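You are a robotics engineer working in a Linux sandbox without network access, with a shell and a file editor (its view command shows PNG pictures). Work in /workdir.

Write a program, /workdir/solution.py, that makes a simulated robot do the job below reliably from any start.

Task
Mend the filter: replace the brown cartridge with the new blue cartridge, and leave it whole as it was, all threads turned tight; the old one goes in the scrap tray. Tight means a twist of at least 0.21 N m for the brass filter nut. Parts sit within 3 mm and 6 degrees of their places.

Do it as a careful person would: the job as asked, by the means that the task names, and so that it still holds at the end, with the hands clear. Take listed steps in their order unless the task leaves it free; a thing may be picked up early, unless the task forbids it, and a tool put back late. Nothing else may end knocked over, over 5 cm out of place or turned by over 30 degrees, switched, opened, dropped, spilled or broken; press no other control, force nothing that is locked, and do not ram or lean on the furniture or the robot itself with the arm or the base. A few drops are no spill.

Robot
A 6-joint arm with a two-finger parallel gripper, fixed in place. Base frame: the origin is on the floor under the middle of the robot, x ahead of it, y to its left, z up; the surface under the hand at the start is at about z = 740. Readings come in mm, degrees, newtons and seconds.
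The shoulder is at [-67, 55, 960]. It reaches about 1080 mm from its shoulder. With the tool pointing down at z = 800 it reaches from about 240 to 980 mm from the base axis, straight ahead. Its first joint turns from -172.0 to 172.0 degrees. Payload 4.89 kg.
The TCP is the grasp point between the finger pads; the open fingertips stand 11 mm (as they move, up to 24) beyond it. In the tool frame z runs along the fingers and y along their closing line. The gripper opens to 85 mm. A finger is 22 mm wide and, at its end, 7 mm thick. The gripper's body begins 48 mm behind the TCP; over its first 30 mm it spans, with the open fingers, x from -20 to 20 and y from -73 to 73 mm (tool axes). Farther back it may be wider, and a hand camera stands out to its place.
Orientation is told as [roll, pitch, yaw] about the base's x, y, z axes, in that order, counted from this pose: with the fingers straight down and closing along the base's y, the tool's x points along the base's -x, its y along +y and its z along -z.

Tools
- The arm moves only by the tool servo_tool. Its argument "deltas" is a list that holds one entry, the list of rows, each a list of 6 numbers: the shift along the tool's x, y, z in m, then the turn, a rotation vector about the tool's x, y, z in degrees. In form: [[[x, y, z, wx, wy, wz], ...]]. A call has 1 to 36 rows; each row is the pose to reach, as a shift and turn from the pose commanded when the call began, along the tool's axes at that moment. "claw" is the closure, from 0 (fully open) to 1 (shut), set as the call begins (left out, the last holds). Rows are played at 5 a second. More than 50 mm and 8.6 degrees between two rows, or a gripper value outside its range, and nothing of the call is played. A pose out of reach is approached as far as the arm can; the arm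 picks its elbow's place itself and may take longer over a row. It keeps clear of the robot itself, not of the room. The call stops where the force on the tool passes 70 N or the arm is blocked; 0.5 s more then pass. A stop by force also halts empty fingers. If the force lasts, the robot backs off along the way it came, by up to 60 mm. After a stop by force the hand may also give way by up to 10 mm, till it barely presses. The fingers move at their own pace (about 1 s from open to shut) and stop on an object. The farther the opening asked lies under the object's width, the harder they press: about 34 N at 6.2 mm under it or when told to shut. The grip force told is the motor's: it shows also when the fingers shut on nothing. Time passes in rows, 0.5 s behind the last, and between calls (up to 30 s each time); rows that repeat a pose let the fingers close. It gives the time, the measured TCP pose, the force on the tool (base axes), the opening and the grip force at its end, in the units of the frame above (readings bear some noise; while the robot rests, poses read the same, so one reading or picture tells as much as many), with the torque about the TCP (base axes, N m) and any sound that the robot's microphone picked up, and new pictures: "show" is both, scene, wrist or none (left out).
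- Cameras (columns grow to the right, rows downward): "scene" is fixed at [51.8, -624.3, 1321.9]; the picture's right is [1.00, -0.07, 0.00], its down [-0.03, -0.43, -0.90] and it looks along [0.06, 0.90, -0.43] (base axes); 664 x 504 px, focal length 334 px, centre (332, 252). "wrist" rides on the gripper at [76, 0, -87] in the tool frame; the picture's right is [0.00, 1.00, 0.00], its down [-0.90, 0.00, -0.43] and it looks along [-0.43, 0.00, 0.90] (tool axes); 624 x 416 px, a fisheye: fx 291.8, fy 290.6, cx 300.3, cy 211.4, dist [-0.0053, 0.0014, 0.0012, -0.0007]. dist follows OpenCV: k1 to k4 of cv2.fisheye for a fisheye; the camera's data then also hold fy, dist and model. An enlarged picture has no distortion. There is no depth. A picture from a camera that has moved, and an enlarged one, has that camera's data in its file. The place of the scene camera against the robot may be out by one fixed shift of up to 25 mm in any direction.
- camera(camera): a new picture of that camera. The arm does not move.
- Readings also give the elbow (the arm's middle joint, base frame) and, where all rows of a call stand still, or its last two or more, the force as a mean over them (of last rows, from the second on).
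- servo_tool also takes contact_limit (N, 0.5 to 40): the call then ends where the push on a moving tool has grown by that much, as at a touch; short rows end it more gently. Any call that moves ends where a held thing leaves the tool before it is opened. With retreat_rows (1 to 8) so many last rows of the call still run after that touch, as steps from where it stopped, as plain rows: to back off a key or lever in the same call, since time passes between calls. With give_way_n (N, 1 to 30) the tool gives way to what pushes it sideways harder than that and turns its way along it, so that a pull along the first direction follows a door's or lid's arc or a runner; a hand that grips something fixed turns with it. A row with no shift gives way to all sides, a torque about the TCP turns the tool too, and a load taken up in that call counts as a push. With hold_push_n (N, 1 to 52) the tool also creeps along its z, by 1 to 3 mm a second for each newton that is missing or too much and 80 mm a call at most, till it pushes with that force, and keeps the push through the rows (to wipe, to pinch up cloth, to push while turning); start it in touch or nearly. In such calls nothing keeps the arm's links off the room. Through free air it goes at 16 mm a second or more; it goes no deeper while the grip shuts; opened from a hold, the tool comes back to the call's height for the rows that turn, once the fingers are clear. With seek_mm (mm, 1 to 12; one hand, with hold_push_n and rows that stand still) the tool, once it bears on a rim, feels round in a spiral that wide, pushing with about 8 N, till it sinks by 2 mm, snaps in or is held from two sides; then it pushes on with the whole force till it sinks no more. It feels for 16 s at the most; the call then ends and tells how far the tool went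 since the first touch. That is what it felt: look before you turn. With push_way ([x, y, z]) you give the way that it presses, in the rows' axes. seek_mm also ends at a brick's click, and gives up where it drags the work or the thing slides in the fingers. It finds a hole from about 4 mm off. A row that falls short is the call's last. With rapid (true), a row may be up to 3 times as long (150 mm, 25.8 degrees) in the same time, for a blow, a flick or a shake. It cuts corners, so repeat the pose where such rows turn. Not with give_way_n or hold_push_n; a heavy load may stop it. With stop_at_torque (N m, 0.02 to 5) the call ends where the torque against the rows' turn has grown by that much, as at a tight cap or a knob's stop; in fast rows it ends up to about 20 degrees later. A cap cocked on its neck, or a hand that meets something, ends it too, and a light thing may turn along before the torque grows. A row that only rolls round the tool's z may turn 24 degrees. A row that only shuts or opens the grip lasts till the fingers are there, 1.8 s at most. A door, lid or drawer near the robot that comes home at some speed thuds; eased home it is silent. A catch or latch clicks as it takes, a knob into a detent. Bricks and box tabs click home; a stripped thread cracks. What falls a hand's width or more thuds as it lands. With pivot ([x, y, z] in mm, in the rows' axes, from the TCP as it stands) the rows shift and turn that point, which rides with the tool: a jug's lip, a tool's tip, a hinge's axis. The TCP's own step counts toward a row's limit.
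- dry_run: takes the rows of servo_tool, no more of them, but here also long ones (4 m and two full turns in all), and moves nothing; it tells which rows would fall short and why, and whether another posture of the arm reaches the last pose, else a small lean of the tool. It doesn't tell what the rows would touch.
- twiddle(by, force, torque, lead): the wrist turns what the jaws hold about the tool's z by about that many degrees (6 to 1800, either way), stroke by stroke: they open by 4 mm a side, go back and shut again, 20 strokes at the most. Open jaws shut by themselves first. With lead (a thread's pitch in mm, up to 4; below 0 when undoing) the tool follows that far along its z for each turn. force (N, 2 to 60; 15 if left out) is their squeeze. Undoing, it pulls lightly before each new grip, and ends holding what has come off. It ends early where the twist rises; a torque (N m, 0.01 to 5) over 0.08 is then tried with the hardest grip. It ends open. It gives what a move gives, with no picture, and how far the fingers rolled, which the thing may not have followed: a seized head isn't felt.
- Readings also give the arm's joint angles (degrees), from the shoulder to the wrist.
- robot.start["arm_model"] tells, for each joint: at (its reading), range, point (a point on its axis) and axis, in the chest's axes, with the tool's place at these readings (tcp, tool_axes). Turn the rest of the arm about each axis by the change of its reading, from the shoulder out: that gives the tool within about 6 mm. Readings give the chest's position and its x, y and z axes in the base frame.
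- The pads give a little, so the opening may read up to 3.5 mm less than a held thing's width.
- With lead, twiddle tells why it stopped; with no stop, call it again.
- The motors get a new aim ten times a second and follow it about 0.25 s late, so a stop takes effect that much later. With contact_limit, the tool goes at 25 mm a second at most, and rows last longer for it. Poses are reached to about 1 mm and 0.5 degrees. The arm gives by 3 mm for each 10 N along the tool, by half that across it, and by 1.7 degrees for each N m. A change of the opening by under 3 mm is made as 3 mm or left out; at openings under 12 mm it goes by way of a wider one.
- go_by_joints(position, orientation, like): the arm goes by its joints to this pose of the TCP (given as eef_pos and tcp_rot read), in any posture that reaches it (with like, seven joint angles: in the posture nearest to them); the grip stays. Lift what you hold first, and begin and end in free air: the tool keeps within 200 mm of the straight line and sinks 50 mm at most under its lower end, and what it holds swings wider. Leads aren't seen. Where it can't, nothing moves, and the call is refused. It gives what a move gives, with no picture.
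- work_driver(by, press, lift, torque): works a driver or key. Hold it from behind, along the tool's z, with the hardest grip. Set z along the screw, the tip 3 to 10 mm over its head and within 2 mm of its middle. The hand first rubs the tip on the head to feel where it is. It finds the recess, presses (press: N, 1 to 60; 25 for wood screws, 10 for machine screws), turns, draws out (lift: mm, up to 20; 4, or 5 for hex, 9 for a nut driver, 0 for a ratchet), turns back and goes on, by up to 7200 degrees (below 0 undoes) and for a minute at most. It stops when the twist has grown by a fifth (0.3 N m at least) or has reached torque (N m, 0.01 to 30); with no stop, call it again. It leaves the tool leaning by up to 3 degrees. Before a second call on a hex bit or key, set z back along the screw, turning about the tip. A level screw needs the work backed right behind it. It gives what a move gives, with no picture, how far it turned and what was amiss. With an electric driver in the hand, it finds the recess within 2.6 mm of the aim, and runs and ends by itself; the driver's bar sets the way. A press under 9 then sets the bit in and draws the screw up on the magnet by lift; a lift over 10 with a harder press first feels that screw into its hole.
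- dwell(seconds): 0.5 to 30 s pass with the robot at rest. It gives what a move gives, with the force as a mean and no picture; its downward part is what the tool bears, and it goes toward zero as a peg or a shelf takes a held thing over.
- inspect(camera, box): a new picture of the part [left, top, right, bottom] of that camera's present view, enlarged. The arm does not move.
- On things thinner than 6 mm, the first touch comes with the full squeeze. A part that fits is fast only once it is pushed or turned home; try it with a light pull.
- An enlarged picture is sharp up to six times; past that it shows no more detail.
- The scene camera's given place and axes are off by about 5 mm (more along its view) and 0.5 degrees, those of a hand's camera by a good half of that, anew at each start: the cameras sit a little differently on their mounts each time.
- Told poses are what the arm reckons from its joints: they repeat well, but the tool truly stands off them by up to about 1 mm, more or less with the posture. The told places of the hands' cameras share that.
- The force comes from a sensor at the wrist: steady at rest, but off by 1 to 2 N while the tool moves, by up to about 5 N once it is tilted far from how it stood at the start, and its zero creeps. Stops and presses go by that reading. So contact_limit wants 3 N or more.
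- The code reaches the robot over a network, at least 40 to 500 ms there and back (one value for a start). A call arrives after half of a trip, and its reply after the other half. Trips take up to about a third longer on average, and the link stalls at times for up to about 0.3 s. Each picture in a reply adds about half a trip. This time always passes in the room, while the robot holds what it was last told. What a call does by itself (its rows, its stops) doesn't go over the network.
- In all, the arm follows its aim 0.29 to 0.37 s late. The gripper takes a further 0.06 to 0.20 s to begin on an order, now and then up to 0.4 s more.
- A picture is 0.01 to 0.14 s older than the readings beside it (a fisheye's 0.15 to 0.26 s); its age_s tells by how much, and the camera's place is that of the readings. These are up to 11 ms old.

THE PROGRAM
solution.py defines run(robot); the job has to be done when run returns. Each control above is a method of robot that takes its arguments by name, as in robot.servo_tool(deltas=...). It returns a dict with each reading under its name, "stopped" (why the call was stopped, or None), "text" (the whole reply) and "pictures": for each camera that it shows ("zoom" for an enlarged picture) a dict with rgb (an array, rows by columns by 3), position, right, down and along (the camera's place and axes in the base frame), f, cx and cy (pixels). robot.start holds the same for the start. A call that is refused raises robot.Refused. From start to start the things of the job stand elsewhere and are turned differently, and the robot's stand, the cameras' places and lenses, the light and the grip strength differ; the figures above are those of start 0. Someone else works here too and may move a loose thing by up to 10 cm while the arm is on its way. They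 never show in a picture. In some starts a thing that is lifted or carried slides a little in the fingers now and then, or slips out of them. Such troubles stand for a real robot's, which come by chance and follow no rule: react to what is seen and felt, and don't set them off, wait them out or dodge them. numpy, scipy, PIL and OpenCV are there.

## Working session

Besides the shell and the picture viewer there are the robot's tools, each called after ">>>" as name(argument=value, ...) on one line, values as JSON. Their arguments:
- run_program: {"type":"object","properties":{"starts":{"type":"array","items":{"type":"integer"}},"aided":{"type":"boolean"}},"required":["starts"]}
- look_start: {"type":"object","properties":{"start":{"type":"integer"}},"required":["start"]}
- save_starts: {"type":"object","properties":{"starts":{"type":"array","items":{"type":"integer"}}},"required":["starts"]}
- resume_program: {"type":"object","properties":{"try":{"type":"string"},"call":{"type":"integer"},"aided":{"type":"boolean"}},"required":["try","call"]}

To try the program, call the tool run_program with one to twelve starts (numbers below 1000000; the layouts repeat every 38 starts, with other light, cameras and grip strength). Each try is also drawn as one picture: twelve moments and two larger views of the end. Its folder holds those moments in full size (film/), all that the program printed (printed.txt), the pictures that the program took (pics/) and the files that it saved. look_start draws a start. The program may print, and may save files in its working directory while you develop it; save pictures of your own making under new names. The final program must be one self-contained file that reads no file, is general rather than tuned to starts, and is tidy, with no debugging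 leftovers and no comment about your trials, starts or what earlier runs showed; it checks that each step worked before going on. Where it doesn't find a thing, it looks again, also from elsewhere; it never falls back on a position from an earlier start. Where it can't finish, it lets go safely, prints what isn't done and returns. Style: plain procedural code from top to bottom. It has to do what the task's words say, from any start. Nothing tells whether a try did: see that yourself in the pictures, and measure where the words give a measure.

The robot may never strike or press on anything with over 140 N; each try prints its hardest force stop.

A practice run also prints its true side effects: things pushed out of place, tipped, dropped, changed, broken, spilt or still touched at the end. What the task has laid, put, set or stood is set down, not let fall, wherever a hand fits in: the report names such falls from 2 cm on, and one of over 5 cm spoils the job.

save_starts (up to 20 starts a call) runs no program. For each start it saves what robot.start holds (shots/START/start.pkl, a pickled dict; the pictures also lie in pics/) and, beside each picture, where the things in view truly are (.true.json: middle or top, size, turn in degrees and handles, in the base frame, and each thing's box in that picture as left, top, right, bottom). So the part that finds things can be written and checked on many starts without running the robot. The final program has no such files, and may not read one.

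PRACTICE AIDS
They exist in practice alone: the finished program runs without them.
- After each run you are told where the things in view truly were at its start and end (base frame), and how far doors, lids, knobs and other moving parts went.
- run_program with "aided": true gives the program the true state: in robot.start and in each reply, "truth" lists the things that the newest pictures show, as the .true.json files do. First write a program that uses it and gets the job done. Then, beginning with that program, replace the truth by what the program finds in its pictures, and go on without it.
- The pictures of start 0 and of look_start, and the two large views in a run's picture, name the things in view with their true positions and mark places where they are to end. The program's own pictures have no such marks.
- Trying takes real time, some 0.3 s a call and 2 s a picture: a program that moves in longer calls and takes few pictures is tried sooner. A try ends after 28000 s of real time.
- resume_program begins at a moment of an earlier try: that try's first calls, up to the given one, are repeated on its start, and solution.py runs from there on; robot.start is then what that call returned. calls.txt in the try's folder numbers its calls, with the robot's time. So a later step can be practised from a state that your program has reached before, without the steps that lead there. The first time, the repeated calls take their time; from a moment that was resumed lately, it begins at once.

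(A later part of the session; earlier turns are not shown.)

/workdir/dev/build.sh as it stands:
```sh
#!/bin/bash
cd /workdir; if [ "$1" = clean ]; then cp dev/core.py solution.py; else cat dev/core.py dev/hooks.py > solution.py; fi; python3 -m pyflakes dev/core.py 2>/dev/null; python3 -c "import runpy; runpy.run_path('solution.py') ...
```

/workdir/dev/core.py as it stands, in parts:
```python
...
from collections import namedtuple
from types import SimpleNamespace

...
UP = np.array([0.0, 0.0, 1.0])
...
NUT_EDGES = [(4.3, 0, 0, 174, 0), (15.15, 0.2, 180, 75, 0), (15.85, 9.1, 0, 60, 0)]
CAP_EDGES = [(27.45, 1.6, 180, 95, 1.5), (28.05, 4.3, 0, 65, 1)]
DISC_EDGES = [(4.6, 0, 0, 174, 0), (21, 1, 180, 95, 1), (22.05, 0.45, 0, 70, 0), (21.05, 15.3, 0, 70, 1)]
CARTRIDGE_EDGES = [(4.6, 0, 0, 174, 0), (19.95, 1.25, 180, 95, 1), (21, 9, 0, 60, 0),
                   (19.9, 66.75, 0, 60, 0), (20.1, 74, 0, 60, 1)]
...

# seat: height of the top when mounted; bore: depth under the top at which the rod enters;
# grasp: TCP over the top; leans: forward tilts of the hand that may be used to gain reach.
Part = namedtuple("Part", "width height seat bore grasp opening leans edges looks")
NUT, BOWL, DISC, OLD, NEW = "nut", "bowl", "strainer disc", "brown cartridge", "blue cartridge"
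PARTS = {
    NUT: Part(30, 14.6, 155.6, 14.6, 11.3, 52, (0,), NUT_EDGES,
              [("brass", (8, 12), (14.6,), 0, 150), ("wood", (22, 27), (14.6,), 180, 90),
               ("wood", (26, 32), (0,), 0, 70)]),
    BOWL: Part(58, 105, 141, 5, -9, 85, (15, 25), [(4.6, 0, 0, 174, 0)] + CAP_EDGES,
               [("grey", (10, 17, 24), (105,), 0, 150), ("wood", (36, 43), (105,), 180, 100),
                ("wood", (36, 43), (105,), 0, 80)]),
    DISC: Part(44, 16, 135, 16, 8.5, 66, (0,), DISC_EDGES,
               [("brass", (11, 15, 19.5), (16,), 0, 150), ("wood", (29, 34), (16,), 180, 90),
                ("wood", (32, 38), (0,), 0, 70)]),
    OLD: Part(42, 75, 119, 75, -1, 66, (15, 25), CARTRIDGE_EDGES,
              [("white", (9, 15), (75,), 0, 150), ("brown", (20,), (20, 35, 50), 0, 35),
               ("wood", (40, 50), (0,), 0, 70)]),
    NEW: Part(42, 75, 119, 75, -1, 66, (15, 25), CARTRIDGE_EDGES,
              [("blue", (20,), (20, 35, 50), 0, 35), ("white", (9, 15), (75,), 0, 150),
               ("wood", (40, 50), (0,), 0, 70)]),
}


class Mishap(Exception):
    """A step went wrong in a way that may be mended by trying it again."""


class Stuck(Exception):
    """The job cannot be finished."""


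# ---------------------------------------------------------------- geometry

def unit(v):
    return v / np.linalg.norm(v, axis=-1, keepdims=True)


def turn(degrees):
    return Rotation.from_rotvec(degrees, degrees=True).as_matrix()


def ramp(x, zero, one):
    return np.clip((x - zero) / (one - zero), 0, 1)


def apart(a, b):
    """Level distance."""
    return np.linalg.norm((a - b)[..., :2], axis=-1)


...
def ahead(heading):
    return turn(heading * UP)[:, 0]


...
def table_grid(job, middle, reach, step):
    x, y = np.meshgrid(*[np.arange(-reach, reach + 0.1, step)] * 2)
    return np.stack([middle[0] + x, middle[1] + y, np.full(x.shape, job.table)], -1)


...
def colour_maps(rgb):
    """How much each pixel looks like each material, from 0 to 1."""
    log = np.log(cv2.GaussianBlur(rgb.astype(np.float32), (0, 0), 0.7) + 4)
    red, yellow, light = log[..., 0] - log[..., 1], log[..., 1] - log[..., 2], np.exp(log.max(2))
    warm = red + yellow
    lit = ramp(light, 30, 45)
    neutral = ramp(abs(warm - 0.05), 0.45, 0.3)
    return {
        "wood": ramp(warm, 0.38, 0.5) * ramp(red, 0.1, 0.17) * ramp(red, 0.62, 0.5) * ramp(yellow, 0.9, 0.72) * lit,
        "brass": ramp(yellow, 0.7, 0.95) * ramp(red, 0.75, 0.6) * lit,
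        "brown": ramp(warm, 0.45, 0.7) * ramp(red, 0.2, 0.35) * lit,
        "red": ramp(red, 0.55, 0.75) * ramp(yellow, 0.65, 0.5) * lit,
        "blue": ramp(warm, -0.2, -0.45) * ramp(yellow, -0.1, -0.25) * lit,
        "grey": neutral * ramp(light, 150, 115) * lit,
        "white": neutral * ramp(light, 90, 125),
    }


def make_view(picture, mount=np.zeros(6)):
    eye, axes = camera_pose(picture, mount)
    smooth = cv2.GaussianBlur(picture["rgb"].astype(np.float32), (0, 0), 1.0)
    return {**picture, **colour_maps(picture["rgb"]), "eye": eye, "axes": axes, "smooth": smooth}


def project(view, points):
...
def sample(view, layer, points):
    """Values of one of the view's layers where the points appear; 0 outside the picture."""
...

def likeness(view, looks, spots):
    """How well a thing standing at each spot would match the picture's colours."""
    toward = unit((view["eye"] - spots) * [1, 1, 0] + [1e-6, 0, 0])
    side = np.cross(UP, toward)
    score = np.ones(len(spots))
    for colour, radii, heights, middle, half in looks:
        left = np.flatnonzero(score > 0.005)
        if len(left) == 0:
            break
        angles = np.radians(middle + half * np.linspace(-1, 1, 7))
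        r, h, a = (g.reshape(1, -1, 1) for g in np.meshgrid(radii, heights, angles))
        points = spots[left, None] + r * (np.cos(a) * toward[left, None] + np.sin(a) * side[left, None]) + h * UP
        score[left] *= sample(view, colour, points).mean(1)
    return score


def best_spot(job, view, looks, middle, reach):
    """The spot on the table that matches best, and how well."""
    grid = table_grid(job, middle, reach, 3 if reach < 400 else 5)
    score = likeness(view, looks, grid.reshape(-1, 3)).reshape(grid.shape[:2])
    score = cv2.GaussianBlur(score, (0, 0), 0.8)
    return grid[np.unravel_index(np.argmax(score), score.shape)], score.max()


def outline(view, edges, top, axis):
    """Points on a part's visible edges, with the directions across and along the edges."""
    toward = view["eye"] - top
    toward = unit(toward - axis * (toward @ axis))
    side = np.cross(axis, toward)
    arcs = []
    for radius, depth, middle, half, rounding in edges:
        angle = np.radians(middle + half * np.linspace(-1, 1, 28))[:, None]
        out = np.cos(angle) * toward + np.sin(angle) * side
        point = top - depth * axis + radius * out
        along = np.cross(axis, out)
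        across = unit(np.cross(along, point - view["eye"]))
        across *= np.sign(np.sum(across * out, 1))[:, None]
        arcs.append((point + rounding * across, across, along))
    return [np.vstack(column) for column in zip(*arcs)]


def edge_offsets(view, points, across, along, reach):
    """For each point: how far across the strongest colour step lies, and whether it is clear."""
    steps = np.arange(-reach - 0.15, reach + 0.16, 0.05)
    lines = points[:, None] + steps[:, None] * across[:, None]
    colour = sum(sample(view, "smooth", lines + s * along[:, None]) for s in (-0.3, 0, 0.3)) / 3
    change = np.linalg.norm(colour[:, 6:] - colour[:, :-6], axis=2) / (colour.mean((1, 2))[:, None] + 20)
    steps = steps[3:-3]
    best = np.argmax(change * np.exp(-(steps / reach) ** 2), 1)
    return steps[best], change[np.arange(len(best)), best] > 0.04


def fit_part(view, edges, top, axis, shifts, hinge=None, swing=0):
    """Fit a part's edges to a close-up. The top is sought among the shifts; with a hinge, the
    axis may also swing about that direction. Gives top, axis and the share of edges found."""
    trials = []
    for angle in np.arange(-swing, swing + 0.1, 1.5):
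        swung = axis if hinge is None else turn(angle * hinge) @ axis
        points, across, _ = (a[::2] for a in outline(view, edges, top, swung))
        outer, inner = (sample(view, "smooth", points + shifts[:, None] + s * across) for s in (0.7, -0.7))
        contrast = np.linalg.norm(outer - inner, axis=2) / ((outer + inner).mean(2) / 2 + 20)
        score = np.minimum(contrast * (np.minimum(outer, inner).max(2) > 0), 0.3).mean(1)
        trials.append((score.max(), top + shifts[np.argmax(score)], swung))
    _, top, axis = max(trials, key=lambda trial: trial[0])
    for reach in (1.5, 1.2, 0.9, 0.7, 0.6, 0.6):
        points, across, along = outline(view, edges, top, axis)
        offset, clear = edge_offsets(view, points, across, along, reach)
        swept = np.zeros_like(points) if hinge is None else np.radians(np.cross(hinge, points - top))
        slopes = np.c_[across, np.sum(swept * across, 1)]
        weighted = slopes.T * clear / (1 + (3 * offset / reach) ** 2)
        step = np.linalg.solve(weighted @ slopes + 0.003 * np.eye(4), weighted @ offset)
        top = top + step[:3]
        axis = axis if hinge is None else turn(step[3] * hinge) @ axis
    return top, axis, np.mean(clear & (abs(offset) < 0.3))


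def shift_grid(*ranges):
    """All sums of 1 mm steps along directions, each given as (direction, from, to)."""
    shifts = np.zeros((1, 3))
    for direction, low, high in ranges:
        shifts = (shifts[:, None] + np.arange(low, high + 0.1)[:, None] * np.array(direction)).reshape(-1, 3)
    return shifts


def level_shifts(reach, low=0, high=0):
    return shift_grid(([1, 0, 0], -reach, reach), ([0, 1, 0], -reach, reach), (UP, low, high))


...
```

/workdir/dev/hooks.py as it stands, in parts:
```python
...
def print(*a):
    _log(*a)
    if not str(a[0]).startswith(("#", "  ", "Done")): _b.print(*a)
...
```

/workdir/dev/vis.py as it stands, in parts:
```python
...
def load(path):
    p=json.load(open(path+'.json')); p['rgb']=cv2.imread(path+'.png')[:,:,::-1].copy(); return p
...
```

View /tmp/a.png

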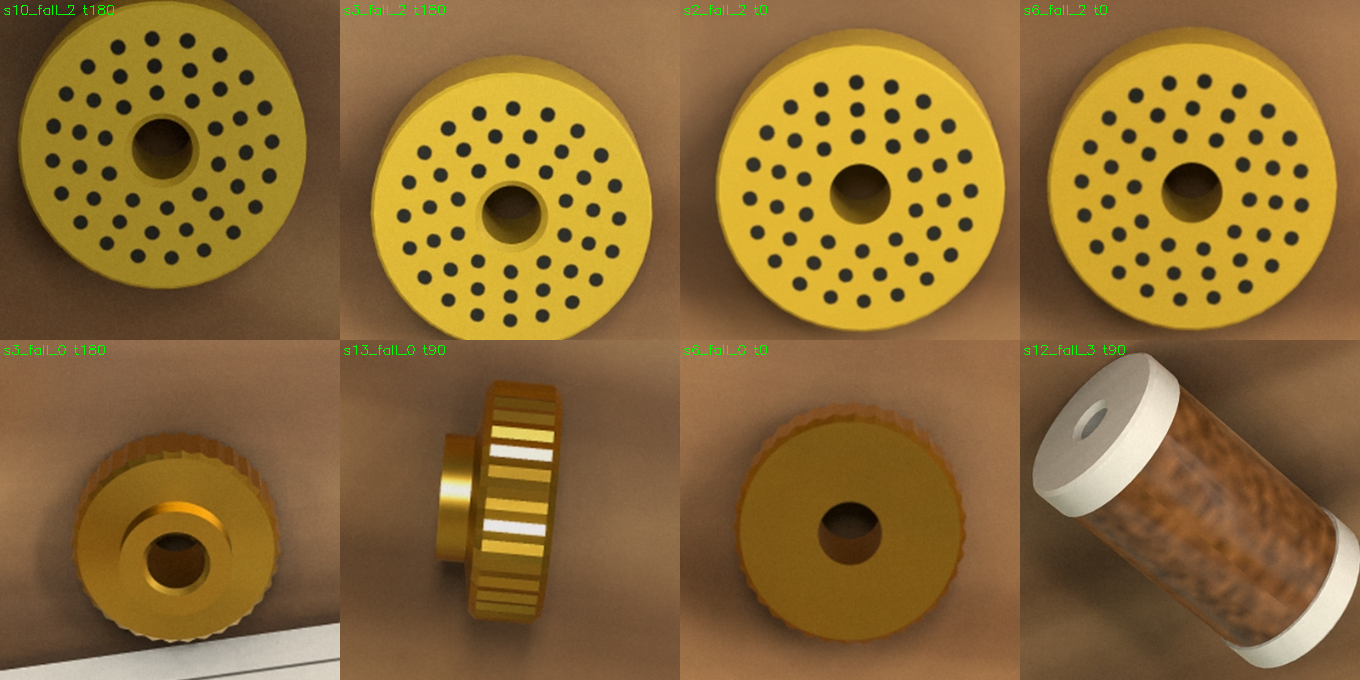

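```bash
cd /workdir && cp dev/core.py dev/core_v1.py && python3 - <<'E'
s=open('dev/core.py').read()
def rep(a,b,n=1):
    global s
    assert s.count(a)>=1,(a,s.count(a))
    s=s.replace(a,b) if n==0 else s.replace(a,b,n)

a=s.index('# seat: height of the top'); b=s.index('class Mishap')
s=s[:a]+'''# seat: height of the top when mounted; bore: depth under the top at which the rod enters;
# grasp: TCP over the top; leans: forward tilts of the hand that may be used to gain reach;
# body: cylinders as (radius, from depth, to depth); flank: the looks of a fallen part.
Part = namedtuple("Part", "width height seat bore grasp opening leans edges looks body flank")
NUT, BOWL, DISC, OLD, NEW = "nut", "bowl", "strainer disc", "brown cartridge", "blue cartridge"
CARTRIDGE_BODY = [(21, 0.5, 9), (20, 9, 66), (21, 66, 74.5)]
CARTRIDGE_CAPS = [("white", (21,), (4.5,), 0, 45), ("white", (21,), (70.5,), 0, 45)]
PARTS = {
    NUT: Part(30, 14.6, 155.6, 14.6, 11.3, 52, (0,), NUT_EDGES,
              [("brass", (8, 12), (14.6,), 0, 150), ("wood", (22, 27), (14.6,), 180, 90),
               ("wood", (26, 32), (0,), 0, 70)],
              [(15.6, 0.4, 9.6), (8, 9.6, 14.6)],
              [("brass", (15,), (7, 12), 0, 60)]),
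    BOWL: Part(58, 105, 141, 5, -9, 85, (15, 25), [(4.6, 0, 0, 174, 0)] + CAP_EDGES,
               [("grey", (10, 17, 24), (105,), 0, 150), ("wood", (36, 43), (105,), 180, 100),
                ("wood", (36, 43), (105,), 0, 80)],
               [(29, 0.5, 5), (28.6, 5, 105)],
               [("grey", (28,), (10, 30, 50, 70, 90, 102), 0, 45)]),
    DISC: Part(44, 16, 135, 16, 8.5, 66, (0,), DISC_EDGES,
               [("brass", (11, 15, 19.5), (16,), 0, 150), ("wood", (29, 34), (16,), 180, 90),
                ("wood", (32, 38), (0,), 0, 70)],
               [(22, 0.3, 15.7)],
               [("brass", (22,), (3, 8, 13), 0, 60)]),
    OLD: Part(42, 75, 119, 75, -1, 66, (15, 25), CARTRIDGE_EDGES,
              [("white", (9, 15), (75,), 0, 150), ("brown", (20,), (20, 35, 50), 0, 35),
               ("bare", (40, 50), (0,), 0, 70)],
              CARTRIDGE_BODY, CARTRIDGE_CAPS + [("brown", (20,), (18, 37, 57), 0, 45)]),
    NEW: Part(42, 75, 119, 75, -1, 66, (15, 25), CARTRIDGE_EDGES,
              [("blue", (20,), (20, 35, 50), 0, 35), ("white", (9, 15), (75,), 0, 150),
               ("bare", (40, 50), (0,), 0, 70)],
              CARTRIDGE_BODY, [("blue", (20,), (18, 37, 57), 0, 45)] + CARTRIDGE_CAPS),
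}


'''+s[b:]

rep('''    return {
        "wood": ramp(warm, 0.38''','''    maps = {
        "wood": ramp(warm, 0.38''')
rep('''        "white": neutral * ramp(light, 90, 125),
    }
''','''        "white": neutral * ramp(light, 90, 125),
    }
    return {**maps, "bare": np.clip(maps["wood"] + maps["red"], 0.35, 1)}
''')

a=s.index('def likeness('); b=s.index('def best_spot(')
s=s[:a]+'''def facing(view, points, axis):
    """Two directions square to an axis: toward the camera, and sideways."""
    toward = view["eye"] - points
    toward = unit(toward - axis * (toward @ axis)[..., None] + 1e-6)
    return toward, np.cross(axis, toward)


def likeness(view, looks, feet, axis=UP):
    """How well a thing with its foot at each of these places would match the picture's colours."""
    toward, side = facing(view, feet, axis)
    score = np.ones(len(feet))
    for colour, radii, heights, middle, half in looks:
        left = np.flatnonzero(score > 0.005)
        if len(left) == 0:
            break
        angles = np.radians(middle + half * np.linspace(-1, 1, 7))
        r, h, a = (g.reshape(1, -1, 1) for g in np.meshgrid(radii, heights, angles))
        points = feet[left, None] + r * (np.cos(a) * toward[left, None] + np.sin(a) * side[left, None]) + h * axis
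        score[left] *= sample(view, colour, points).mean(1)
    return score


'''+s[b:]

a=s.index('def outline('); b=s.index('def edge_offsets(')
s=s[:a]+'''def rest_height(part, axis):
    """Height of a part's middle over its lowest point."""
    return abs(axis[2]) * part.height / 2 + np.hypot(axis[0], axis[1]) * part.width / 2


def lying_spots(job, view, part, middle, reach):
    """The few places where the middle of a lying part would match best, each with its score."""
    grid = table_grid(job, middle, reach, 4).reshape(-1, 3) + part.width / 2 * UP
    sides = [("bare", (part.width / 2 + 8,), np.linspace(0, part.height, 4), side, 8) for side in (90, -90)]
    colour = next(patch[0] for patch in part.flank if patch[0] != "white")
    grid = grid[sample(view, colour, grid + 4 * UP) + sample(view, colour, grid + 14 * UP) > 0.4]
    if len(grid) == 0:
        return []
    score = np.max([likeness(view, part.flank + sides, grid - part.height / 2 * axis, axis)
                    for axis in map(ahead, range(0, 180, 12))], axis=0)
    spots = []
    while len(spots) < 3 and score.max() > 0.08:
        spots.append((score.max(), grid[np.argmax(score)]))
        score[apart(grid, spots[-1][1]) < part.width / 2 + part.height / 2] = 0
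    return spots


def outline(view, edges, top, axis):
    """Points on a standing part's edges, with the directions across and along the edges."""
    toward, side = facing(view, top, axis)
    arcs = []
    for radius, depth, middle, half, rounding in edges:
        angle = np.radians(middle + half * np.linspace(-1, 1, 28))[:, None]
        out = np.cos(angle) * toward + np.sin(angle) * side
        point = top - depth * axis + radius * out
        along = np.cross(axis, out)
        across = unit(np.cross(along, point - view["eye"]))
        across *= np.sign(np.sum(across * out, 1))[:, None]
        arcs.append((point + rounding * across, across, along))
    return [np.vstack(column) for column in zip(*arcs)]


def body_outline(view, body, top, axis):
    """As outline, for a part in any attitude: the rims and flanks of its cylinders."""
    toward, side = facing(view, top, axis)
    angle = np.radians(np.arange(7.5, 360, 15))[:, None]
    rim = np.cos(angle) * toward + np.sin(angle) * side
    points, along = [], []
    for radius, upper, lower in body:
        for depth in (upper, lower):
            points.append(top - depth * axis + radius * rim)
            along.append(np.cross(axis, rim))
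        graze = min(radius / ((view["eye"] - top) @ toward), 1)
        depths = np.arange(upper + 1.5, lower, 2 + (lower - upper) / 25)[:, None]
        for sign in (1, -1):
            points.append(top - depths * axis + radius * (graze * toward + sign * np.sqrt(1 - graze ** 2) * side))
            along.append(axis + 0 * depths)
    points, along = np.vstack(points), np.vstack(along)
    rays = points[:, None] + unit(view["eye"] - points)[:, None] * np.array([1.5, 3, 6, 12, 24])[:, None] - top
    depth, off = -rays @ axis, np.linalg.norm(np.cross(rays, axis), axis=2)
    hidden = np.any([(off < radius - 0.3) & (depth > upper) & (depth < lower) for radius, upper, lower in body], (0, 2))
    points, along = points[~hidden], along[~hidden]
    return points, unit(np.cross(along, points - view["eye"])), along


'''+s[b:]

a=s.index('def fit_part('); b=s.index('def shift_grid(')
s=s[:a]+'''def best_overlay(view, trace, poses, shifts, slack):
    """Of these poses (top, axis), each shifted in all these ways, the one whose outline by
    `trace` runs along the strongest colour steps."""
    trials = []
    for top, axis in poses:
        points, across, _ = (a[::2] for a in trace(top, axis))
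        outer, inner = (sample(view, "smooth", points + shifts[:, None] + s * across) for s in (slack, -slack))
        contrast = np.linalg.norm(outer - inner, axis=2) / ((outer + inner).mean(2) / 2 + 20)
        score = np.minimum(contrast * (np.minimum(outer, inner).max(2) > 0), 0.3).mean(1)
        trials.append((score.max(), top + shifts[np.argmax(score)], axis))
    return max(trials, key=lambda trial: trial[0])[1:]


def snap_to_edges(view, trace, top, axis, hinges, scale=1.0):
    """Refine a pose, whose axis may swing about the hinges, till its outline lies on the picture's
    edges. Gives top, axis and the share of the outline that was found."""
    for reach in scale * np.array([1.5, 1.2, 0.9, 0.7, 0.6, 0.6]):
        points, across, along = trace(top, axis)
        offset, clear = edge_offsets(view, points, across, along, reach)
        swept = [np.radians(np.sum(np.cross(hinge, points - top) * across, 1)) for hinge in hinges]
        slopes = np.column_stack([across, *swept])
        weighted = slopes.T * clear / (1 + (3 * offset / reach) ** 2)
        step = np.linalg.solve(weighted @ slopes + 0.003 * scale ** 4 * np.eye(len(weighted)), weighted @ offset)
        top = top + step[:3]
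        for hinge, angle in zip(hinges, step[3:]):
            axis = turn(angle * hinge) @ axis
    return top, axis, np.mean(clear & (abs(offset) < 0.3 * scale))


def fit_part(view, edges, top, axis, shifts, hinge=None, swing=0):
    """Fit the edges of a nearly upright part to a close-up. The top is sought among the shifts;
    with a hinge, the axis may also swing about that direction."""
    trace = partial(outline, view, edges)
    hinges = [] if hinge is None else [hinge]
    axes = [turn(angle * hinge) @ axis for angle in np.arange(-swing, swing + 0.1, 1.5)] if hinges else [axis]
    top, axis = best_overlay(view, trace, [(top, swung) for swung in axes], shifts, 0.7)
    return snap_to_edges(view, trace, top, axis, hinges)


def fit_fallen(view, part, middle):
    """Fit a part that lies near `middle` in any direction."""
    trace = partial(body_outline, view, part.body)
    axes = [ahead(heading) for heading in np.arange(0, 360, min(300 / part.height, 8))]
    poses = [(middle + part.height / 2 * axis, axis) for axis in axes]
    top, axis = best_overlay(view, trace, poses, 2 * level_shifts(6), 1.6)
    top, axis, _ = snap_to_edges(view, trace, top, axis, [UP], 2.5)
    return snap_to_edges(view, trace, top, axis, [UP, unit(np.cross(UP, axis))], 2.0)


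'''+s[b:]
rep('from types import SimpleNamespace','from functools import partial\nfrom types import SimpleNamespace')
open('dev/core.py','w').write(s)
E
cat > dev/testfall.py <<'E'
import pickle,glob,sys,time,numpy as np,cv2
sys.path.insert(0,'dev'); import core as C
from types import SimpleNamespace
np.set_printoptions(precision=1,suppress=True,linewidth=200)
ims=[]
for f in sorted(glob.glob('falls/*.pkl'),key=lambda f:f[-5]):
    R={r['kind']:r for r in pickle.load(open(f,'rb'))}
    r=R['look330']; t=r['truth']
    if t['tilt']!=90: continue
    part=C.PARTS[r['name']]; job=SimpleNamespace(table=r['table']); c=np.array(t['centre'])
    out=f"{f[6:-4]:11s}"
    for k,reach in (('look330',300),('look230',130)):
        v=C.make_view(R[k]['pic'],r['mount']); t0=time.time()
        sp=C.lying_spots(job,v,part,c+[1,2,0],reach)
        st=C.best_spot(job,v,part.looks,c,reach)
        out+=f" | st {st[1]:.2f}@{C.apart(st[0],c):3.0f} "+" ".join(f"{s:.2f}@{C.apart(p,c):3.0f}" for s,p in sp).ljust(26)
    for k in ('zoom230','zoom200v'):
        v=C.make_view(R[k]['pic'],r['mount']); t0=time.time()
        p=min(sp,key=lambda x:C.apart(x[1],c))[1] if sp else c
        top,ax,found=C.fit_fallen(v,part,p)
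        mid=top-ax*part.height/2
        out+=f" | {mid-c} h{np.degrees(np.arctan2(ax[1],ax[0])):4.0f} p{np.degrees(np.arcsin(ax[2])):3.0f} f{found:.2f}"
        if k=='zoom230':
            im=v['rgb'][...,::-1].copy()
            for q in C.project(v,C.body_outline(v,part.body,top,ax)[0]): cv2.circle(im,(int(q[0]),int(q[1])),3,(0,255,0),-1)
            cv2.circle(im,tuple(int(x) for x in C.project(v,top)),9,(0,0,255),-1)
            ims.append(cv2.resize(im,(230,230),interpolation=cv2.INTER_AREA))
    print(out,f"{time.time()-t0:.1f}s")
rows=[np.hstack(ims[i:i+6]) for i in range(0,len(ims),6)]
W=max(r.shape[1] for r in rows)
cv2.imwrite('/tmp/a.png',np.vstack([np.pad(r,((0,0),(0,W-r.shape[1]),(0,0))) for r in rows]))
E
python3 dev/testfall.py
```

```text
s5_fall_0   | st 0.74@  0 0.95@  7 0.13@315          | st 0.78@  1 0.99@  9                   | [-1.8 -0.1  4.6] h-176 p  1 f0.86 | [-2.2 -0.3  7. ] h-176 p -1 f0.98 0.1s
s9_fall_0   | st 0.74@  3 0.99@  7                   | st 0.80@  1 0.99@  9                   | [-1.7 -2.9  6.2] h-124 p -2 f0.88 | [-1.  -1.7  6.4] h-124 p -1 f0.97 0.1s
s13_fall_0  | st 0.28@  4 0.62@  6 0.19@245          | st 0.36@  4 0.69@  4                   | [-1.7 -3.   3.6] h 140 p  0 f0.85 | [-1.1 -2.1  3.1] h 140 p  0 f0.77 0.1s
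s2_fall_0   | st 0.65@  0 0.94@  7                   | st 0.67@  2 0.99@  1                   | [-2.1 -2.1  6.3] h 174 p -1 f0.98 | [-1.9 -1.8  7.6] h 174 p -1 f0.94 0.1s
s6_fall_1   | st 0.56@ 11 0.75@386 0.66@124 0.53@ 68 | st 0.48@  7 0.64@121 0.54@ 69          | [ 64.3 -35.8 -11.4] h 147 p  0 f0.38 | [ 54.7 -29.4  -1.2] h 152 p -0 f0.31 0.2s
s2_fall_1   | st 0.49@282 0.72@135 0.42@ 42 0.41@196 | st 0.32@ 16 0.65@134 0.44@ 49 0.19@ 43 | [-23.6 -33.2   8.7] h 102 p  4 f0.27 | [-19.3  -9.2  -2.9] h  22 p  4 f0.35 0.2s
s5_fall_1   | st 0.61@  9 0.70@351 0.62@  6 0.50@214 | st 0.55@ 11 0.63@  4 0.25@147 0.25@148 | [-0.6  0.7 -0.6] h -11 p -1 f0.80 | [-0.9 -1.6 -0.7] h  -8 p  0 f0.67 0.2s
s3_fall_1   | st 0.39@ 33 0.65@356 0.40@ 10          | st 0.39@ 34 0.37@  8                   | [-0.6 -0.6 -0.3] h -54 p  1 f0.84 | [-0.3 -0.5 -1.5] h -54 p -0 f0.97 0.2s
s9_fall_1   | st 0.46@285 0.61@ 42 0.49@119 0.42@118 | st 0.39@ 16 0.60@103 0.58@ 17 0.45@134 | [ 3.7  5.5 -4.2] h  71 p -1 f0.44 | [ 0.3  2.9 -0.3] h  73 p -1 f0.64 0.2s
s2_fall_3   | st 0.86@282 0.78@  2                   | st 0.38@ 37 0.72@  5                   | [-0.7  0.3 -0.3] h  83 p  1 f0.97 | [-1.2 -0.2  0.4] h  83 p  0 f0.97 0.2s
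s5_fall_3   | st 0.55@168 0.62@  2 0.17@147 0.09@308 | st 0.47@ 70 0.64@  3 0.08@ 65          | [ 0.3  0.5 -1.4] h 144 p  1 f0.82 | [ 0.   0.6 -0.7] h 144 p  1 f0.84 0.2s
s6_fall_3   | st 0.59@261 0.97@  2 0.20@358 0.20@265 | st 0.46@ 54 0.93@  3                   | [ 0.7 -0.2 -2.1] h 151 p  0 f0.89 | [ 0.4 -0.5 -2.1] h -29 p  1 f0.93 0.2s
s12_fall_3  | st 0.84@276 1.00@  4 0.20@335          | st 0.44@ 70 1.00@  5                   | [-0.9  1.  -1.9] h  63 p -0 f0.88 | [-1.1  0.8 -1.9] h-117 p  0 f0.89 0.2s
s15_fall_3  | st 0.99@256 0.96@  4 0.63@240 0.16@301 | st 0.31@ 65 0.87@  1                   | [ 0.   0.5 -1.8] h  66 p -0 f0.88 | [-0.3  0.4 -1.2] h-114 p  0 f0.90 0.2s
s10_fall_3  | st 0.57@301 0.89@  4                   | st 0.23@128 0.84@  1                   | [-0.7  1.1 -0.7] h  18 p -1 f0.89 | [-0.9  1.3 -0.4] h-162 p  1 f0.95 0.2s
s9_fall_3   | st 0.84@291 0.85@  4                   | st 0.45@ 68 0.92@  1                   | [ 0.   0.  -1.7] h -87 p  1 f0.92 | [-0.6 -0.4 -1.3] h -87 p  1 f0.91 0.2s
s3_fall_3   | st 0.54@194 1.00@  4 0.20@ 63 0.17@219 | st 0.35@ 49 1.00@  1 0.19@ 68          | [ 0.1 -0.1 -1.6] h  -9 p -1 f0.97 | [-0.3 -0.6 -1.3] h 170 p  1 f0.95 0.2s
s3_fall_4   | st 0.06@ 30 0.94@  2                   | st 0.05@ 38 0.79@  3                   | [-1.  -0.2 -2. ] h 133 p  1 f0.93 | [-1.1 -0.1 -2. ] h 133 p  1 f0.94 0.2s
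s5_fall_4   | st 0.17@ 26 0.91@  4                   | st 0.17@ 24 0.89@  3                   | [-0.2  0.3  1.1] h-149 p  1 f0.91 | [-0.1  0.5  0.4] h-149 p  1 f0.97 0.2s
s12_fall_4  | st 0.15@ 16 0.98@  4                   | st 0.12@ 17 0.98@  4                   | [-0.9  0.4 -0.8] h 117 p  1 f0.98 | [-0.9  0.3 -1. ] h 116 p  0 f1.00 0.2s
s6_fall_4   | st 0.15@ 18 0.77@  2                   | st 0.12@ 17 0.91@  4                   | [-0.2  0.4 -0.3] h -88 p -1 f0.98 | [-0.2  0.3 -0.4] h -88 p -0 f0.98 0.2s
s10_fall_4  | st 0.13@  8 0.92@  4                   | st 0.10@  9 0.75@  1                   | [-0.4  0.6 -0.5] h  15 p -0 f0.92 | [-0.5  0.6 -0.5] h-165 p  1 f0.96 0.2s
s9_fall_4   | st 0.29@  9 0.98@  2                   | st 0.21@  2 0.99@  4                   | [ 0.4 -0.2 -1.8] h  70 p -1 f0.92 | [ 0.3 -0.3 -1.7] h  70 p -1 f0.91 0.2s
```

View /tmp/a.png

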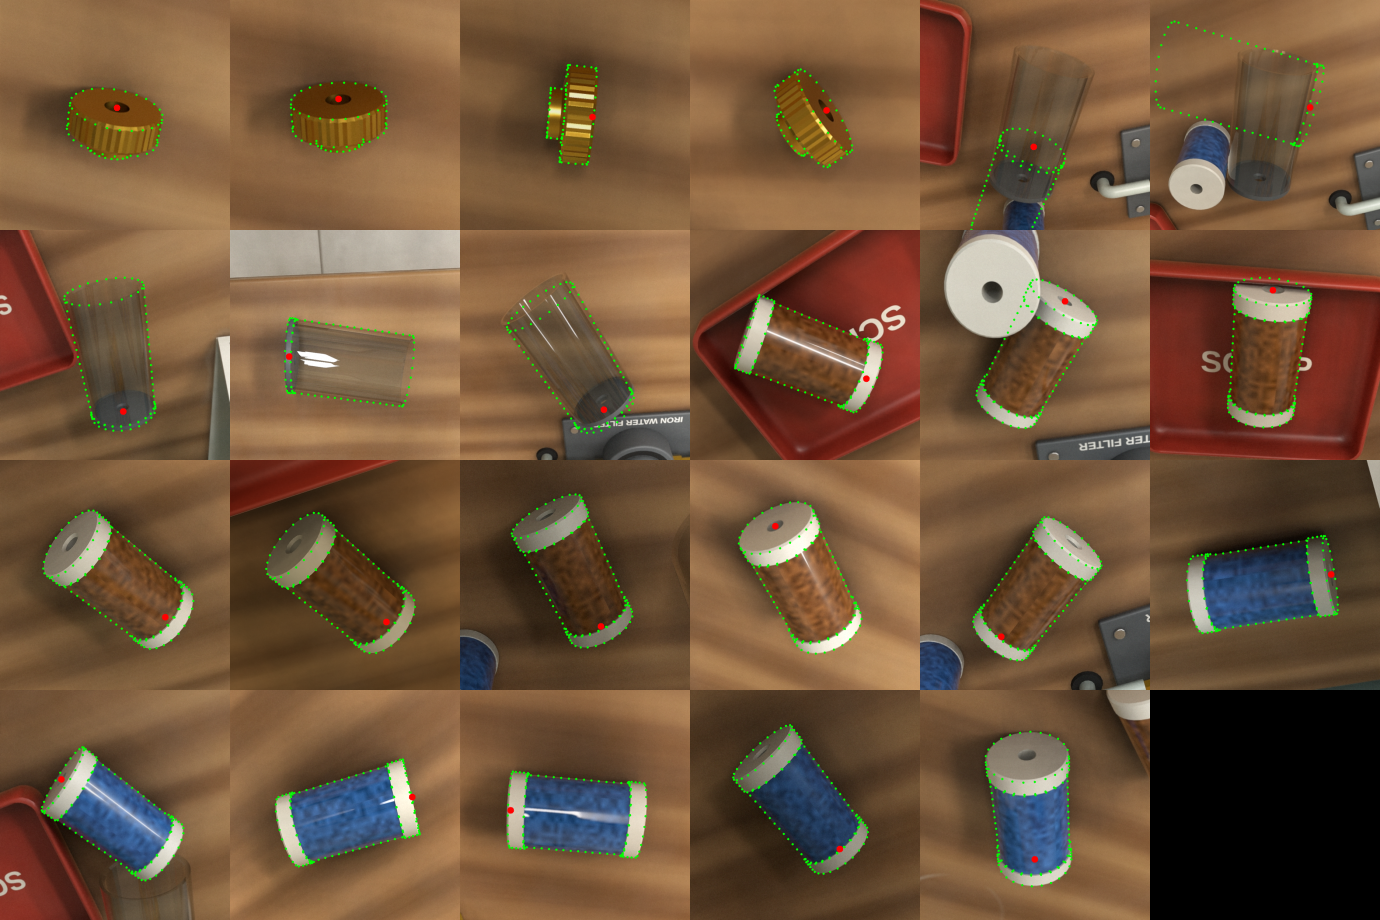

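```bash
cd /workdir && python3 - <<'E'
import pickle,glob,sys,numpy as np,cv2
sys.path.insert(0,'dev'); import core as C
np.set_printoptions(precision=2,suppress=True,linewidth=200)
H={'s6':-28,'s2':19,'s5':-10,'s3':-54,'s9':73}
ims=[]
for s,h in H.items():
    R={r['kind']:r for r in pickle.load(open(f'falls/{s}_fall_1.pkl','rb'))}
    for k in ('look330','look230'):
        r=R[k]; v=C.make_view(r['pic'],r['mount']); c=np.array(r['truth']['centre']); ax=C.ahead(h)
        log=np.log(cv2.GaussianBlur(v['rgb'].astype(np.float32),(0,0),0.7)+4); v['warm']=log[...,0]-log[...,2]; v['light']=np.exp(log.max(2))
        t,sd=C.facing(v,c,ax)
        P=lambda hs,rs: np.array([c+hh*ax+rr*sd for hh in hs for rr in rs])
        f=lambda n,p: np.percentile(C.sample(v,n,p),[10,50,90])
        tube=P(np.linspace(-40,30,9),np.linspace(-22,22,7)); wood=P(np.linspace(-40,40,9),[-40,-36,36,40]); cap=P([50],np.linspace(-20,20,9))
        print(s,k,'tube',f('warm',tube),f('light',tube).round(),'wood',f('warm',wood),f('light',wood).round(),'cap',f('warm',cap),'med',np.median(v['warm'][v['wood']>0.5]).round(2))
    v=C.make_view(R['look330']['pic']); log=np.log(cv2.GaussianBlur(v['rgb'].astype(np.float32),(0,0),0.7)+4); w=log[...,0]-log[...,2]
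    ims.append(np.hstack([v['rgb'][...,::-1],cv2.applyColorMap(np.clip(w*220,0,255).astype(np.uint8),cv2.COLORMAP_TURBO)]))
cv2.imwrite('/tmp/a.png',cv2.resize(np.vstack(ims[:3]),None,fx=0.8,fy=0.8))
E
```

```text
s6 look330 tube [0.46 0.53 0.61] [ 91. 115. 125.] wood [0.71 0.74 0.8 ] [111. 134. 163.] cap [0.11 0.13 0.15] med 0.74
s6 look230 tube [0.46 0.53 0.63] [ 80. 100. 111.] wood [0.73 0.76 0.83] [ 95. 118. 144.] cap [0.11 0.12 0.21] med 0.74
s2 look330 tube [0.41 0.51 0.57] [ 75.  97. 116.] wood [-0.47  0.7   0.73] [ 95. 120. 145.] cap [0.09 0.09 0.16] med 0.71
s2 look230 tube [0.43 0.51 0.58] [ 71.  92. 110.] wood [-0.66  0.71  0.74] [ 88. 113. 131.] cap [0.08 0.1  0.19] med 0.72
s5 look330 tube [0.36 0.45 0.55] [ 81.  99. 114.] wood [0.65 0.71 1.11] [ 88. 120. 152.] cap [0.01 0.02 0.07] med 0.64
s5 look230 tube [0.35 0.45 0.57] [ 72.  87. 103.] wood [0.65 0.71 1.12] [ 79. 111. 138.] cap [0.01 0.03 0.08] med 0.65
s3 look330 tube [0.36 0.45 0.5 ] [111. 124. 138.] wood [0.55 0.62 0.69] [126. 146. 177.] cap [0.07 0.09 0.13] med 0.65
s3 look230 tube [0.36 0.44 0.49] [114. 128. 140.] wood [0.55 0.61 0.7 ] [128. 149. 181.] cap [0.06 0.08 0.12] med 0.65
s9 look330 tube [0.43 0.49 0.55] [ 88.  99. 113.] wood [0.64 0.68 0.71] [108. 132. 157.] cap [0.1  0.13 0.19] med 0.69
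s9 look230 tube [0.42 0.49 0.56] [ 81.  94. 108.] wood [0.63 0.69 0.73] [102. 129. 153.] cap [0.12 0.15 0.31] med 0.69
```

View /tmp/a.png

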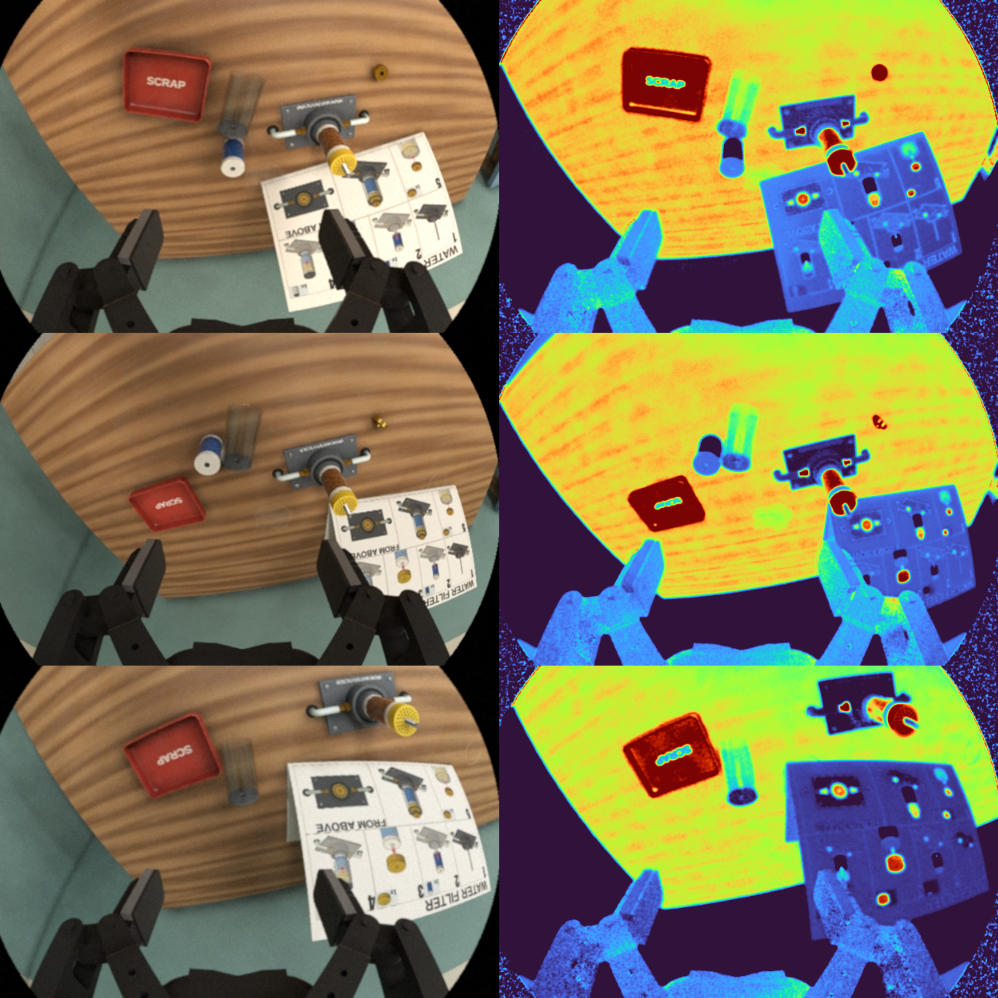

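```bash
cd /workdir && python3 - <<'E'
s=open('dev/core.py').read()
def rep(a,b):
    global s
    assert s.count(a)==1,(a,s.count(a))
    s=s.replace(a,b)
rep('''    return {**maps, "bare": np.clip(maps["wood"] + maps["red"], 0.35, 1)}
''','''    paler = np.percentile(np.append(warm[maps["wood"] > 0.5], 0.7), 55) - warm
    maps["smoky"] = ramp(paler, 0.07, 0.15) * ramp(paler, 0.45, 0.35) * lit
    maps["bare"] = np.clip(maps["wood"] - maps["smoky"] + maps["red"], 0.35, 1)
    return maps
''')
rep('''[("grey", (28,), (10, 30, 50, 70, 90, 102), 0, 45)]''','''[("smoky", (28,), (6, 25, 45, 65), 0, 50), ("grey", (8, 20), (101,), 0, 150)]''')
rep('[(15.6, 0.4, 9.6), (8, 9.6, 14.6)]','[(16, 0.4, 9.6), (8, 9.6, 14.6)]')
a=s.index('def lying_spots('); b=s.index('def outline(')
s=s[:a]+'''def flank_likeness(view, part, middles, axis):
    """How well a part lying along `axis` with its middle at each place would match."""
    sides = [("bare", (part.width / 2 + 8,), np.linspace(0, part.height, 4), side, 8) for side in (90, -90)]
    return likeness(view, part.flank + sides, middles - part.height / 2 * axis, axis)


def lying_spots(job, view, part, middle, reach):
    """The few places where the middle of a lying part would match best, each with its score."""
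    grid = table_grid(job, middle, reach, 4).reshape(-1, 3) + part.width / 2 * UP
    colour = part.flank[0][0]
    grid = grid[sample(view, colour, grid + 4 * UP) + sample(view, colour, grid + 14 * UP) > 0.4]
    spots = []
    if len(grid):
        score = np.max([flank_likeness(view, part, grid, ahead(heading)) for heading in range(0, 360, 12)], axis=0)
        while len(spots) < 3 and score.max() > 0.1:
            spots.append((score.max(), grid[np.argmax(score)]))
            score[apart(grid, spots[-1][1]) < part.width / 2 + part.height / 2] = 0
    return spots


'''+s[b:]
rep('''CARTRIDGE_BODY, CARTRIDGE_CAPS + [("brown", (20,), (18, 37, 57), 0, 45)]''','''CARTRIDGE_BODY, [("brown", (20,), (18, 37, 57), 0, 45)] + CARTRIDGE_CAPS''')
rep('''    poses = [(middle + part.height / 2 * axis, axis) for axis in axes]
''','''    colour = np.array([flank_likeness(view, part, middle + 4 * level_shifts(1), axis).max() for axis in axes])
    poses = [(middle + part.height / 2 * axis, axis) for axis in np.array(axes)[colour >= 0.3 * colour.max()]]
''')
open('dev/core.py','w').write(s)
E
time python3 dev/testfall.py | cut -c1-200 | head -12
python3 - <<'E'
import pickle,glob,sys,json,numpy as np,cv2
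sys.path.insert(0,'/workdir/dev'); import core as C
np.set_printoptions(precision=2,suppress=True,linewidth=200)
def ring(v,top):
    a=np.radians(np.arange(0,360,10))[:,None]; out=np.hstack([np.cos(a),np.sin(a),0*a])
    f=lambda r: C.sample(v,'smooth',top+r*out).mean(1)
    return np.array([np.mean(abs(np.log(f(r)/f(6.4)))) for r in (4.9,5.1,5.3,5.5,5.8)])
for f in sorted(glob.glob('/workdir/falls/*_[02].pkl'),key=lambda f:f[-5]):
    R={r['kind']:r for r in pickle.load(open(f,'rb'))}
    if R['look230']['truth']['tilt']==90: continue
    o=f"{f[15:-4]:11s} t{R['look230']['truth']['tilt']:3d}"
    for k in ('zoom230','zoom200v'):
        r=R[k]; part=C.PARTS[r['name']]; v=C.make_view(r['pic'],r['mount']); top=np.array(r['truth']['centre'])+part.height/2*C.UP
        seen,_,found=C.fit_part(v,part.edges,top+[3,-2,0],C.UP,C.level_shifts(12,-1,4))
        o+=f" | f{found:.2f} {seen-top} {ring(v,seen)}"
    print(o)
E
```

```text
s5_fall_0   | st 0.74@  0 0.95@  7                   | st 0.78@  1 0.99@  9                   | [ 1.   0.6 -2.1] h-176 p  1 f0.91 | [-0.9  0.   1. ] h-176 p -0 f0.97 0.1s
s9_fall_0   | st 0.74@  3 0.99@  7                   | st 0.80@  1 0.99@  9                   | [-0.  -0.4 -0.6] h-124 p -1 f0.82 | [-0.1 -0.5  0. ] h-123 p  0 f0.85 0.1s
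s13_fall_0  | st 0.28@  4 0.63@  4 0.16@244          | st 0.36@  4 0.70@  5                   | [-0.3 -1.2 -1.4] h 140 p  0 f0.80 | [-0.4 -1.3 -1.5] h 140 p  1 f0.74 0.1s
s2_fall_0   | st 0.65@  0 0.95@  4                   | st 0.67@  2 0.99@  5                   | [-0.3 -0.1  0.2] h 173 p -0 f0.79 | [-1.2 -1.1  3. ] h 175 p -1 f0.92 0.1s
s6_fall_1   | st 0.56@ 11 0.89@  4 0.21@353 0.13@110 | st 0.48@  7 0.83@  1 0.15@108          | [10.1 -3.2 -8.8] h -29 p  0 f0.61 | [ 1.9 -1.5  2. ] h -28 p -1 f0.68 0.1s
s2_fall_1   | st 0.49@282 0.60@  4 0.14@ 88 0.13@239 | st 0.32@ 16 0.61@  1 0.14@ 81          | [ 0.3  0.3 -1. ] h  18 p -0 f0.84 | [-0.3  0.2 -0.5] h  18 p -0 f0.90 0.1s
s5_fall_1   | st 0.61@  9 0.84@  7 0.19@322 0.12@162 | st 0.55@ 11 0.87@  4                   | [-0.6  0.7 -0.6] h -11 p -1 f0.80 | [-0.9 -1.6 -0.7] h  -8 p  0 f0.67 0.1s
s3_fall_1   | st 0.39@ 33 0.73@  2 0.15@352          | st 0.39@ 34 0.77@  4                   | [-0.6 -0.6 -0.3] h -54 p  1 f0.84 | [-0.3 -0.5 -1.5] h -54 p -0 f0.97 0.1s
s9_fall_1   | st 0.46@285 0.79@  6 0.14@170 0.12@122 | st 0.39@ 16 0.74@  4 0.12@130          | [-0.  -0.2 -2.9] h  74 p  0 f0.91 | [-0.6 -1.  -1.1] h  73 p  0 f0.93 0.1s
s2_fall_3   | st 0.86@282 0.70@  2                   | st 0.38@ 38 0.72@  5                   | [-0.7  0.3 -0.3] h  83 p  1 f0.97 | [-1.2 -0.2  0.4] h  83 p  0 f0.97 0.1s
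s5_fall_3   | st 0.54@166 0.60@  4 0.17@147          | st 0.46@ 70 0.63@  3                   | [ 0.3  0.5 -1.4] h 144 p  1 f0.82 | [ 0.   0.6 -0.7] h 144 p  1 f0.84 0.1s
s6_fall_3   | st 0.57@273 0.82@  2 0.15@276 0.13@355 | st 0.46@ 54 0.93@  3                   | [ 0.7 -0.2 -2.1] h 151 p  0 f0.89 | [ 0.4 -0.5 -2.1] h -29 p  1 f0.93 0.1s
s6_fall_0   t  0 | f1.00 [-0.08  0.06 -1.35] [0.01 0.01 0.01 0.01 0.01] | f0.99 [-0.7   0.04  0.21] [0.01 0.01 0.01 0.01 0.01]
s3_fall_0   t180 | f0.82 [-0.93  0.04 -4.15] [0.53 0.48 0.43 0.37 0.26] | f0.67 [-1.47 -0.9  -0.65] [0.41 0.32 0.21 0.11 0.05]
s15_fall_0  t  0 | f1.00 [-0.05  0.23 -1.51] [0.01 0.01 0.01 0.01 0.01] | f1.00 [-0.23 -0.29 -1.63] [0.01 0.01 0.01 0.01 0.  ]
s14_fall_0  t  0 | f0.99 [ 1.6   0.28 -1.15] [0.02 0.02 0.02 0.02 0.01] | f0.99 [ 1.61  0.27 -1.46] [0.01 0.01 0.01 0.01 0.01]
s12_fall_0  t  0 | f1.00 [-0.42  0.32 -2.14] [0.01 0.01 0.01 0.01 0.01] | f0.98 [-1.29 -0.5   0.94] [0.01 0.01 0.01 0.01 0.01]
s10_fall_0  t  0 | f0.98 [-0.56  0.09 -0.08] [0.02 0.02 0.02 0.02 0.02] | f0.99 [-1.08  0.41  1.05] [0.02 0.02 0.02 0.02 0.02]
s6_fall_2   t  0 | f1.00 [-0.02  0.02 -0.97] [0.04 0.01 0.01 0.01 0.01] | f1.00 [-0.26  0.1  -1.22] [0.03 0.01 0.01 0.01 0.01]
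s2_fall_2   t  0 | f1.00 [-0.11 -0.06 -0.66] [0.04 0.01 0.01 0.   0.  ] | f1.00 [-0.53 -0.17 -0.43] [0.03 0.01 0.   0.   0.  ]
s12_fall_2  t  0 | f1.00 [-0.93  0.51 -1.93] [0.02 0.01 0.01 0.01 0.01] | f1.00 [-0.91  0.15 -2.05] [0.02 0.01 0.01 0.01 0.  ]
s10_fall_2  t180 | f0.96 [ 0.38  0.6  -2.21] [0.47 0.28 0.22 0.18 0.04] | f0.99 [ 0.04  0.58 -1.38] [0.33 0.23 0.23 0.2  0.04]
s9_fall_2   t180 | f0.97 [-0.12  0.08 -2.41] [0.45 0.29 0.23 0.18 0.05] | f1.00 [-0.39 -0.01 -2.1 ] [0.3  0.23 0.21 0.17 0.05]
s15_fall_2  t180 | f0.95 [ 0.04  0.   -2.14] [0.47 0.25 0.18 0.15 0.04] | f1.00 [-0.27 -0.27 -2.07] [0.31 0.21 0.2  0.18 0.05]
s5_fall_2   t180 | f0.98 [ 0.52  0.5  -1.43] [0.44 0.29 0.24 0.18 0.05] | f1.00 [ 0.39  0.3  -1.9 ] [0.32 0.24 0.22 0.17 0.04]
s3_fall_2   t180 | f0.96 [ 0.13  0.09 -2.34] [0.46 0.27 0.2  0.16 0.04] | f1.00 [-0.04 -0.14 -2.3 ] [0.3  0.21 0.2  0.17 0.03]
real	0m19.483s
user	0m19.529s
sys	0m0.441s
```

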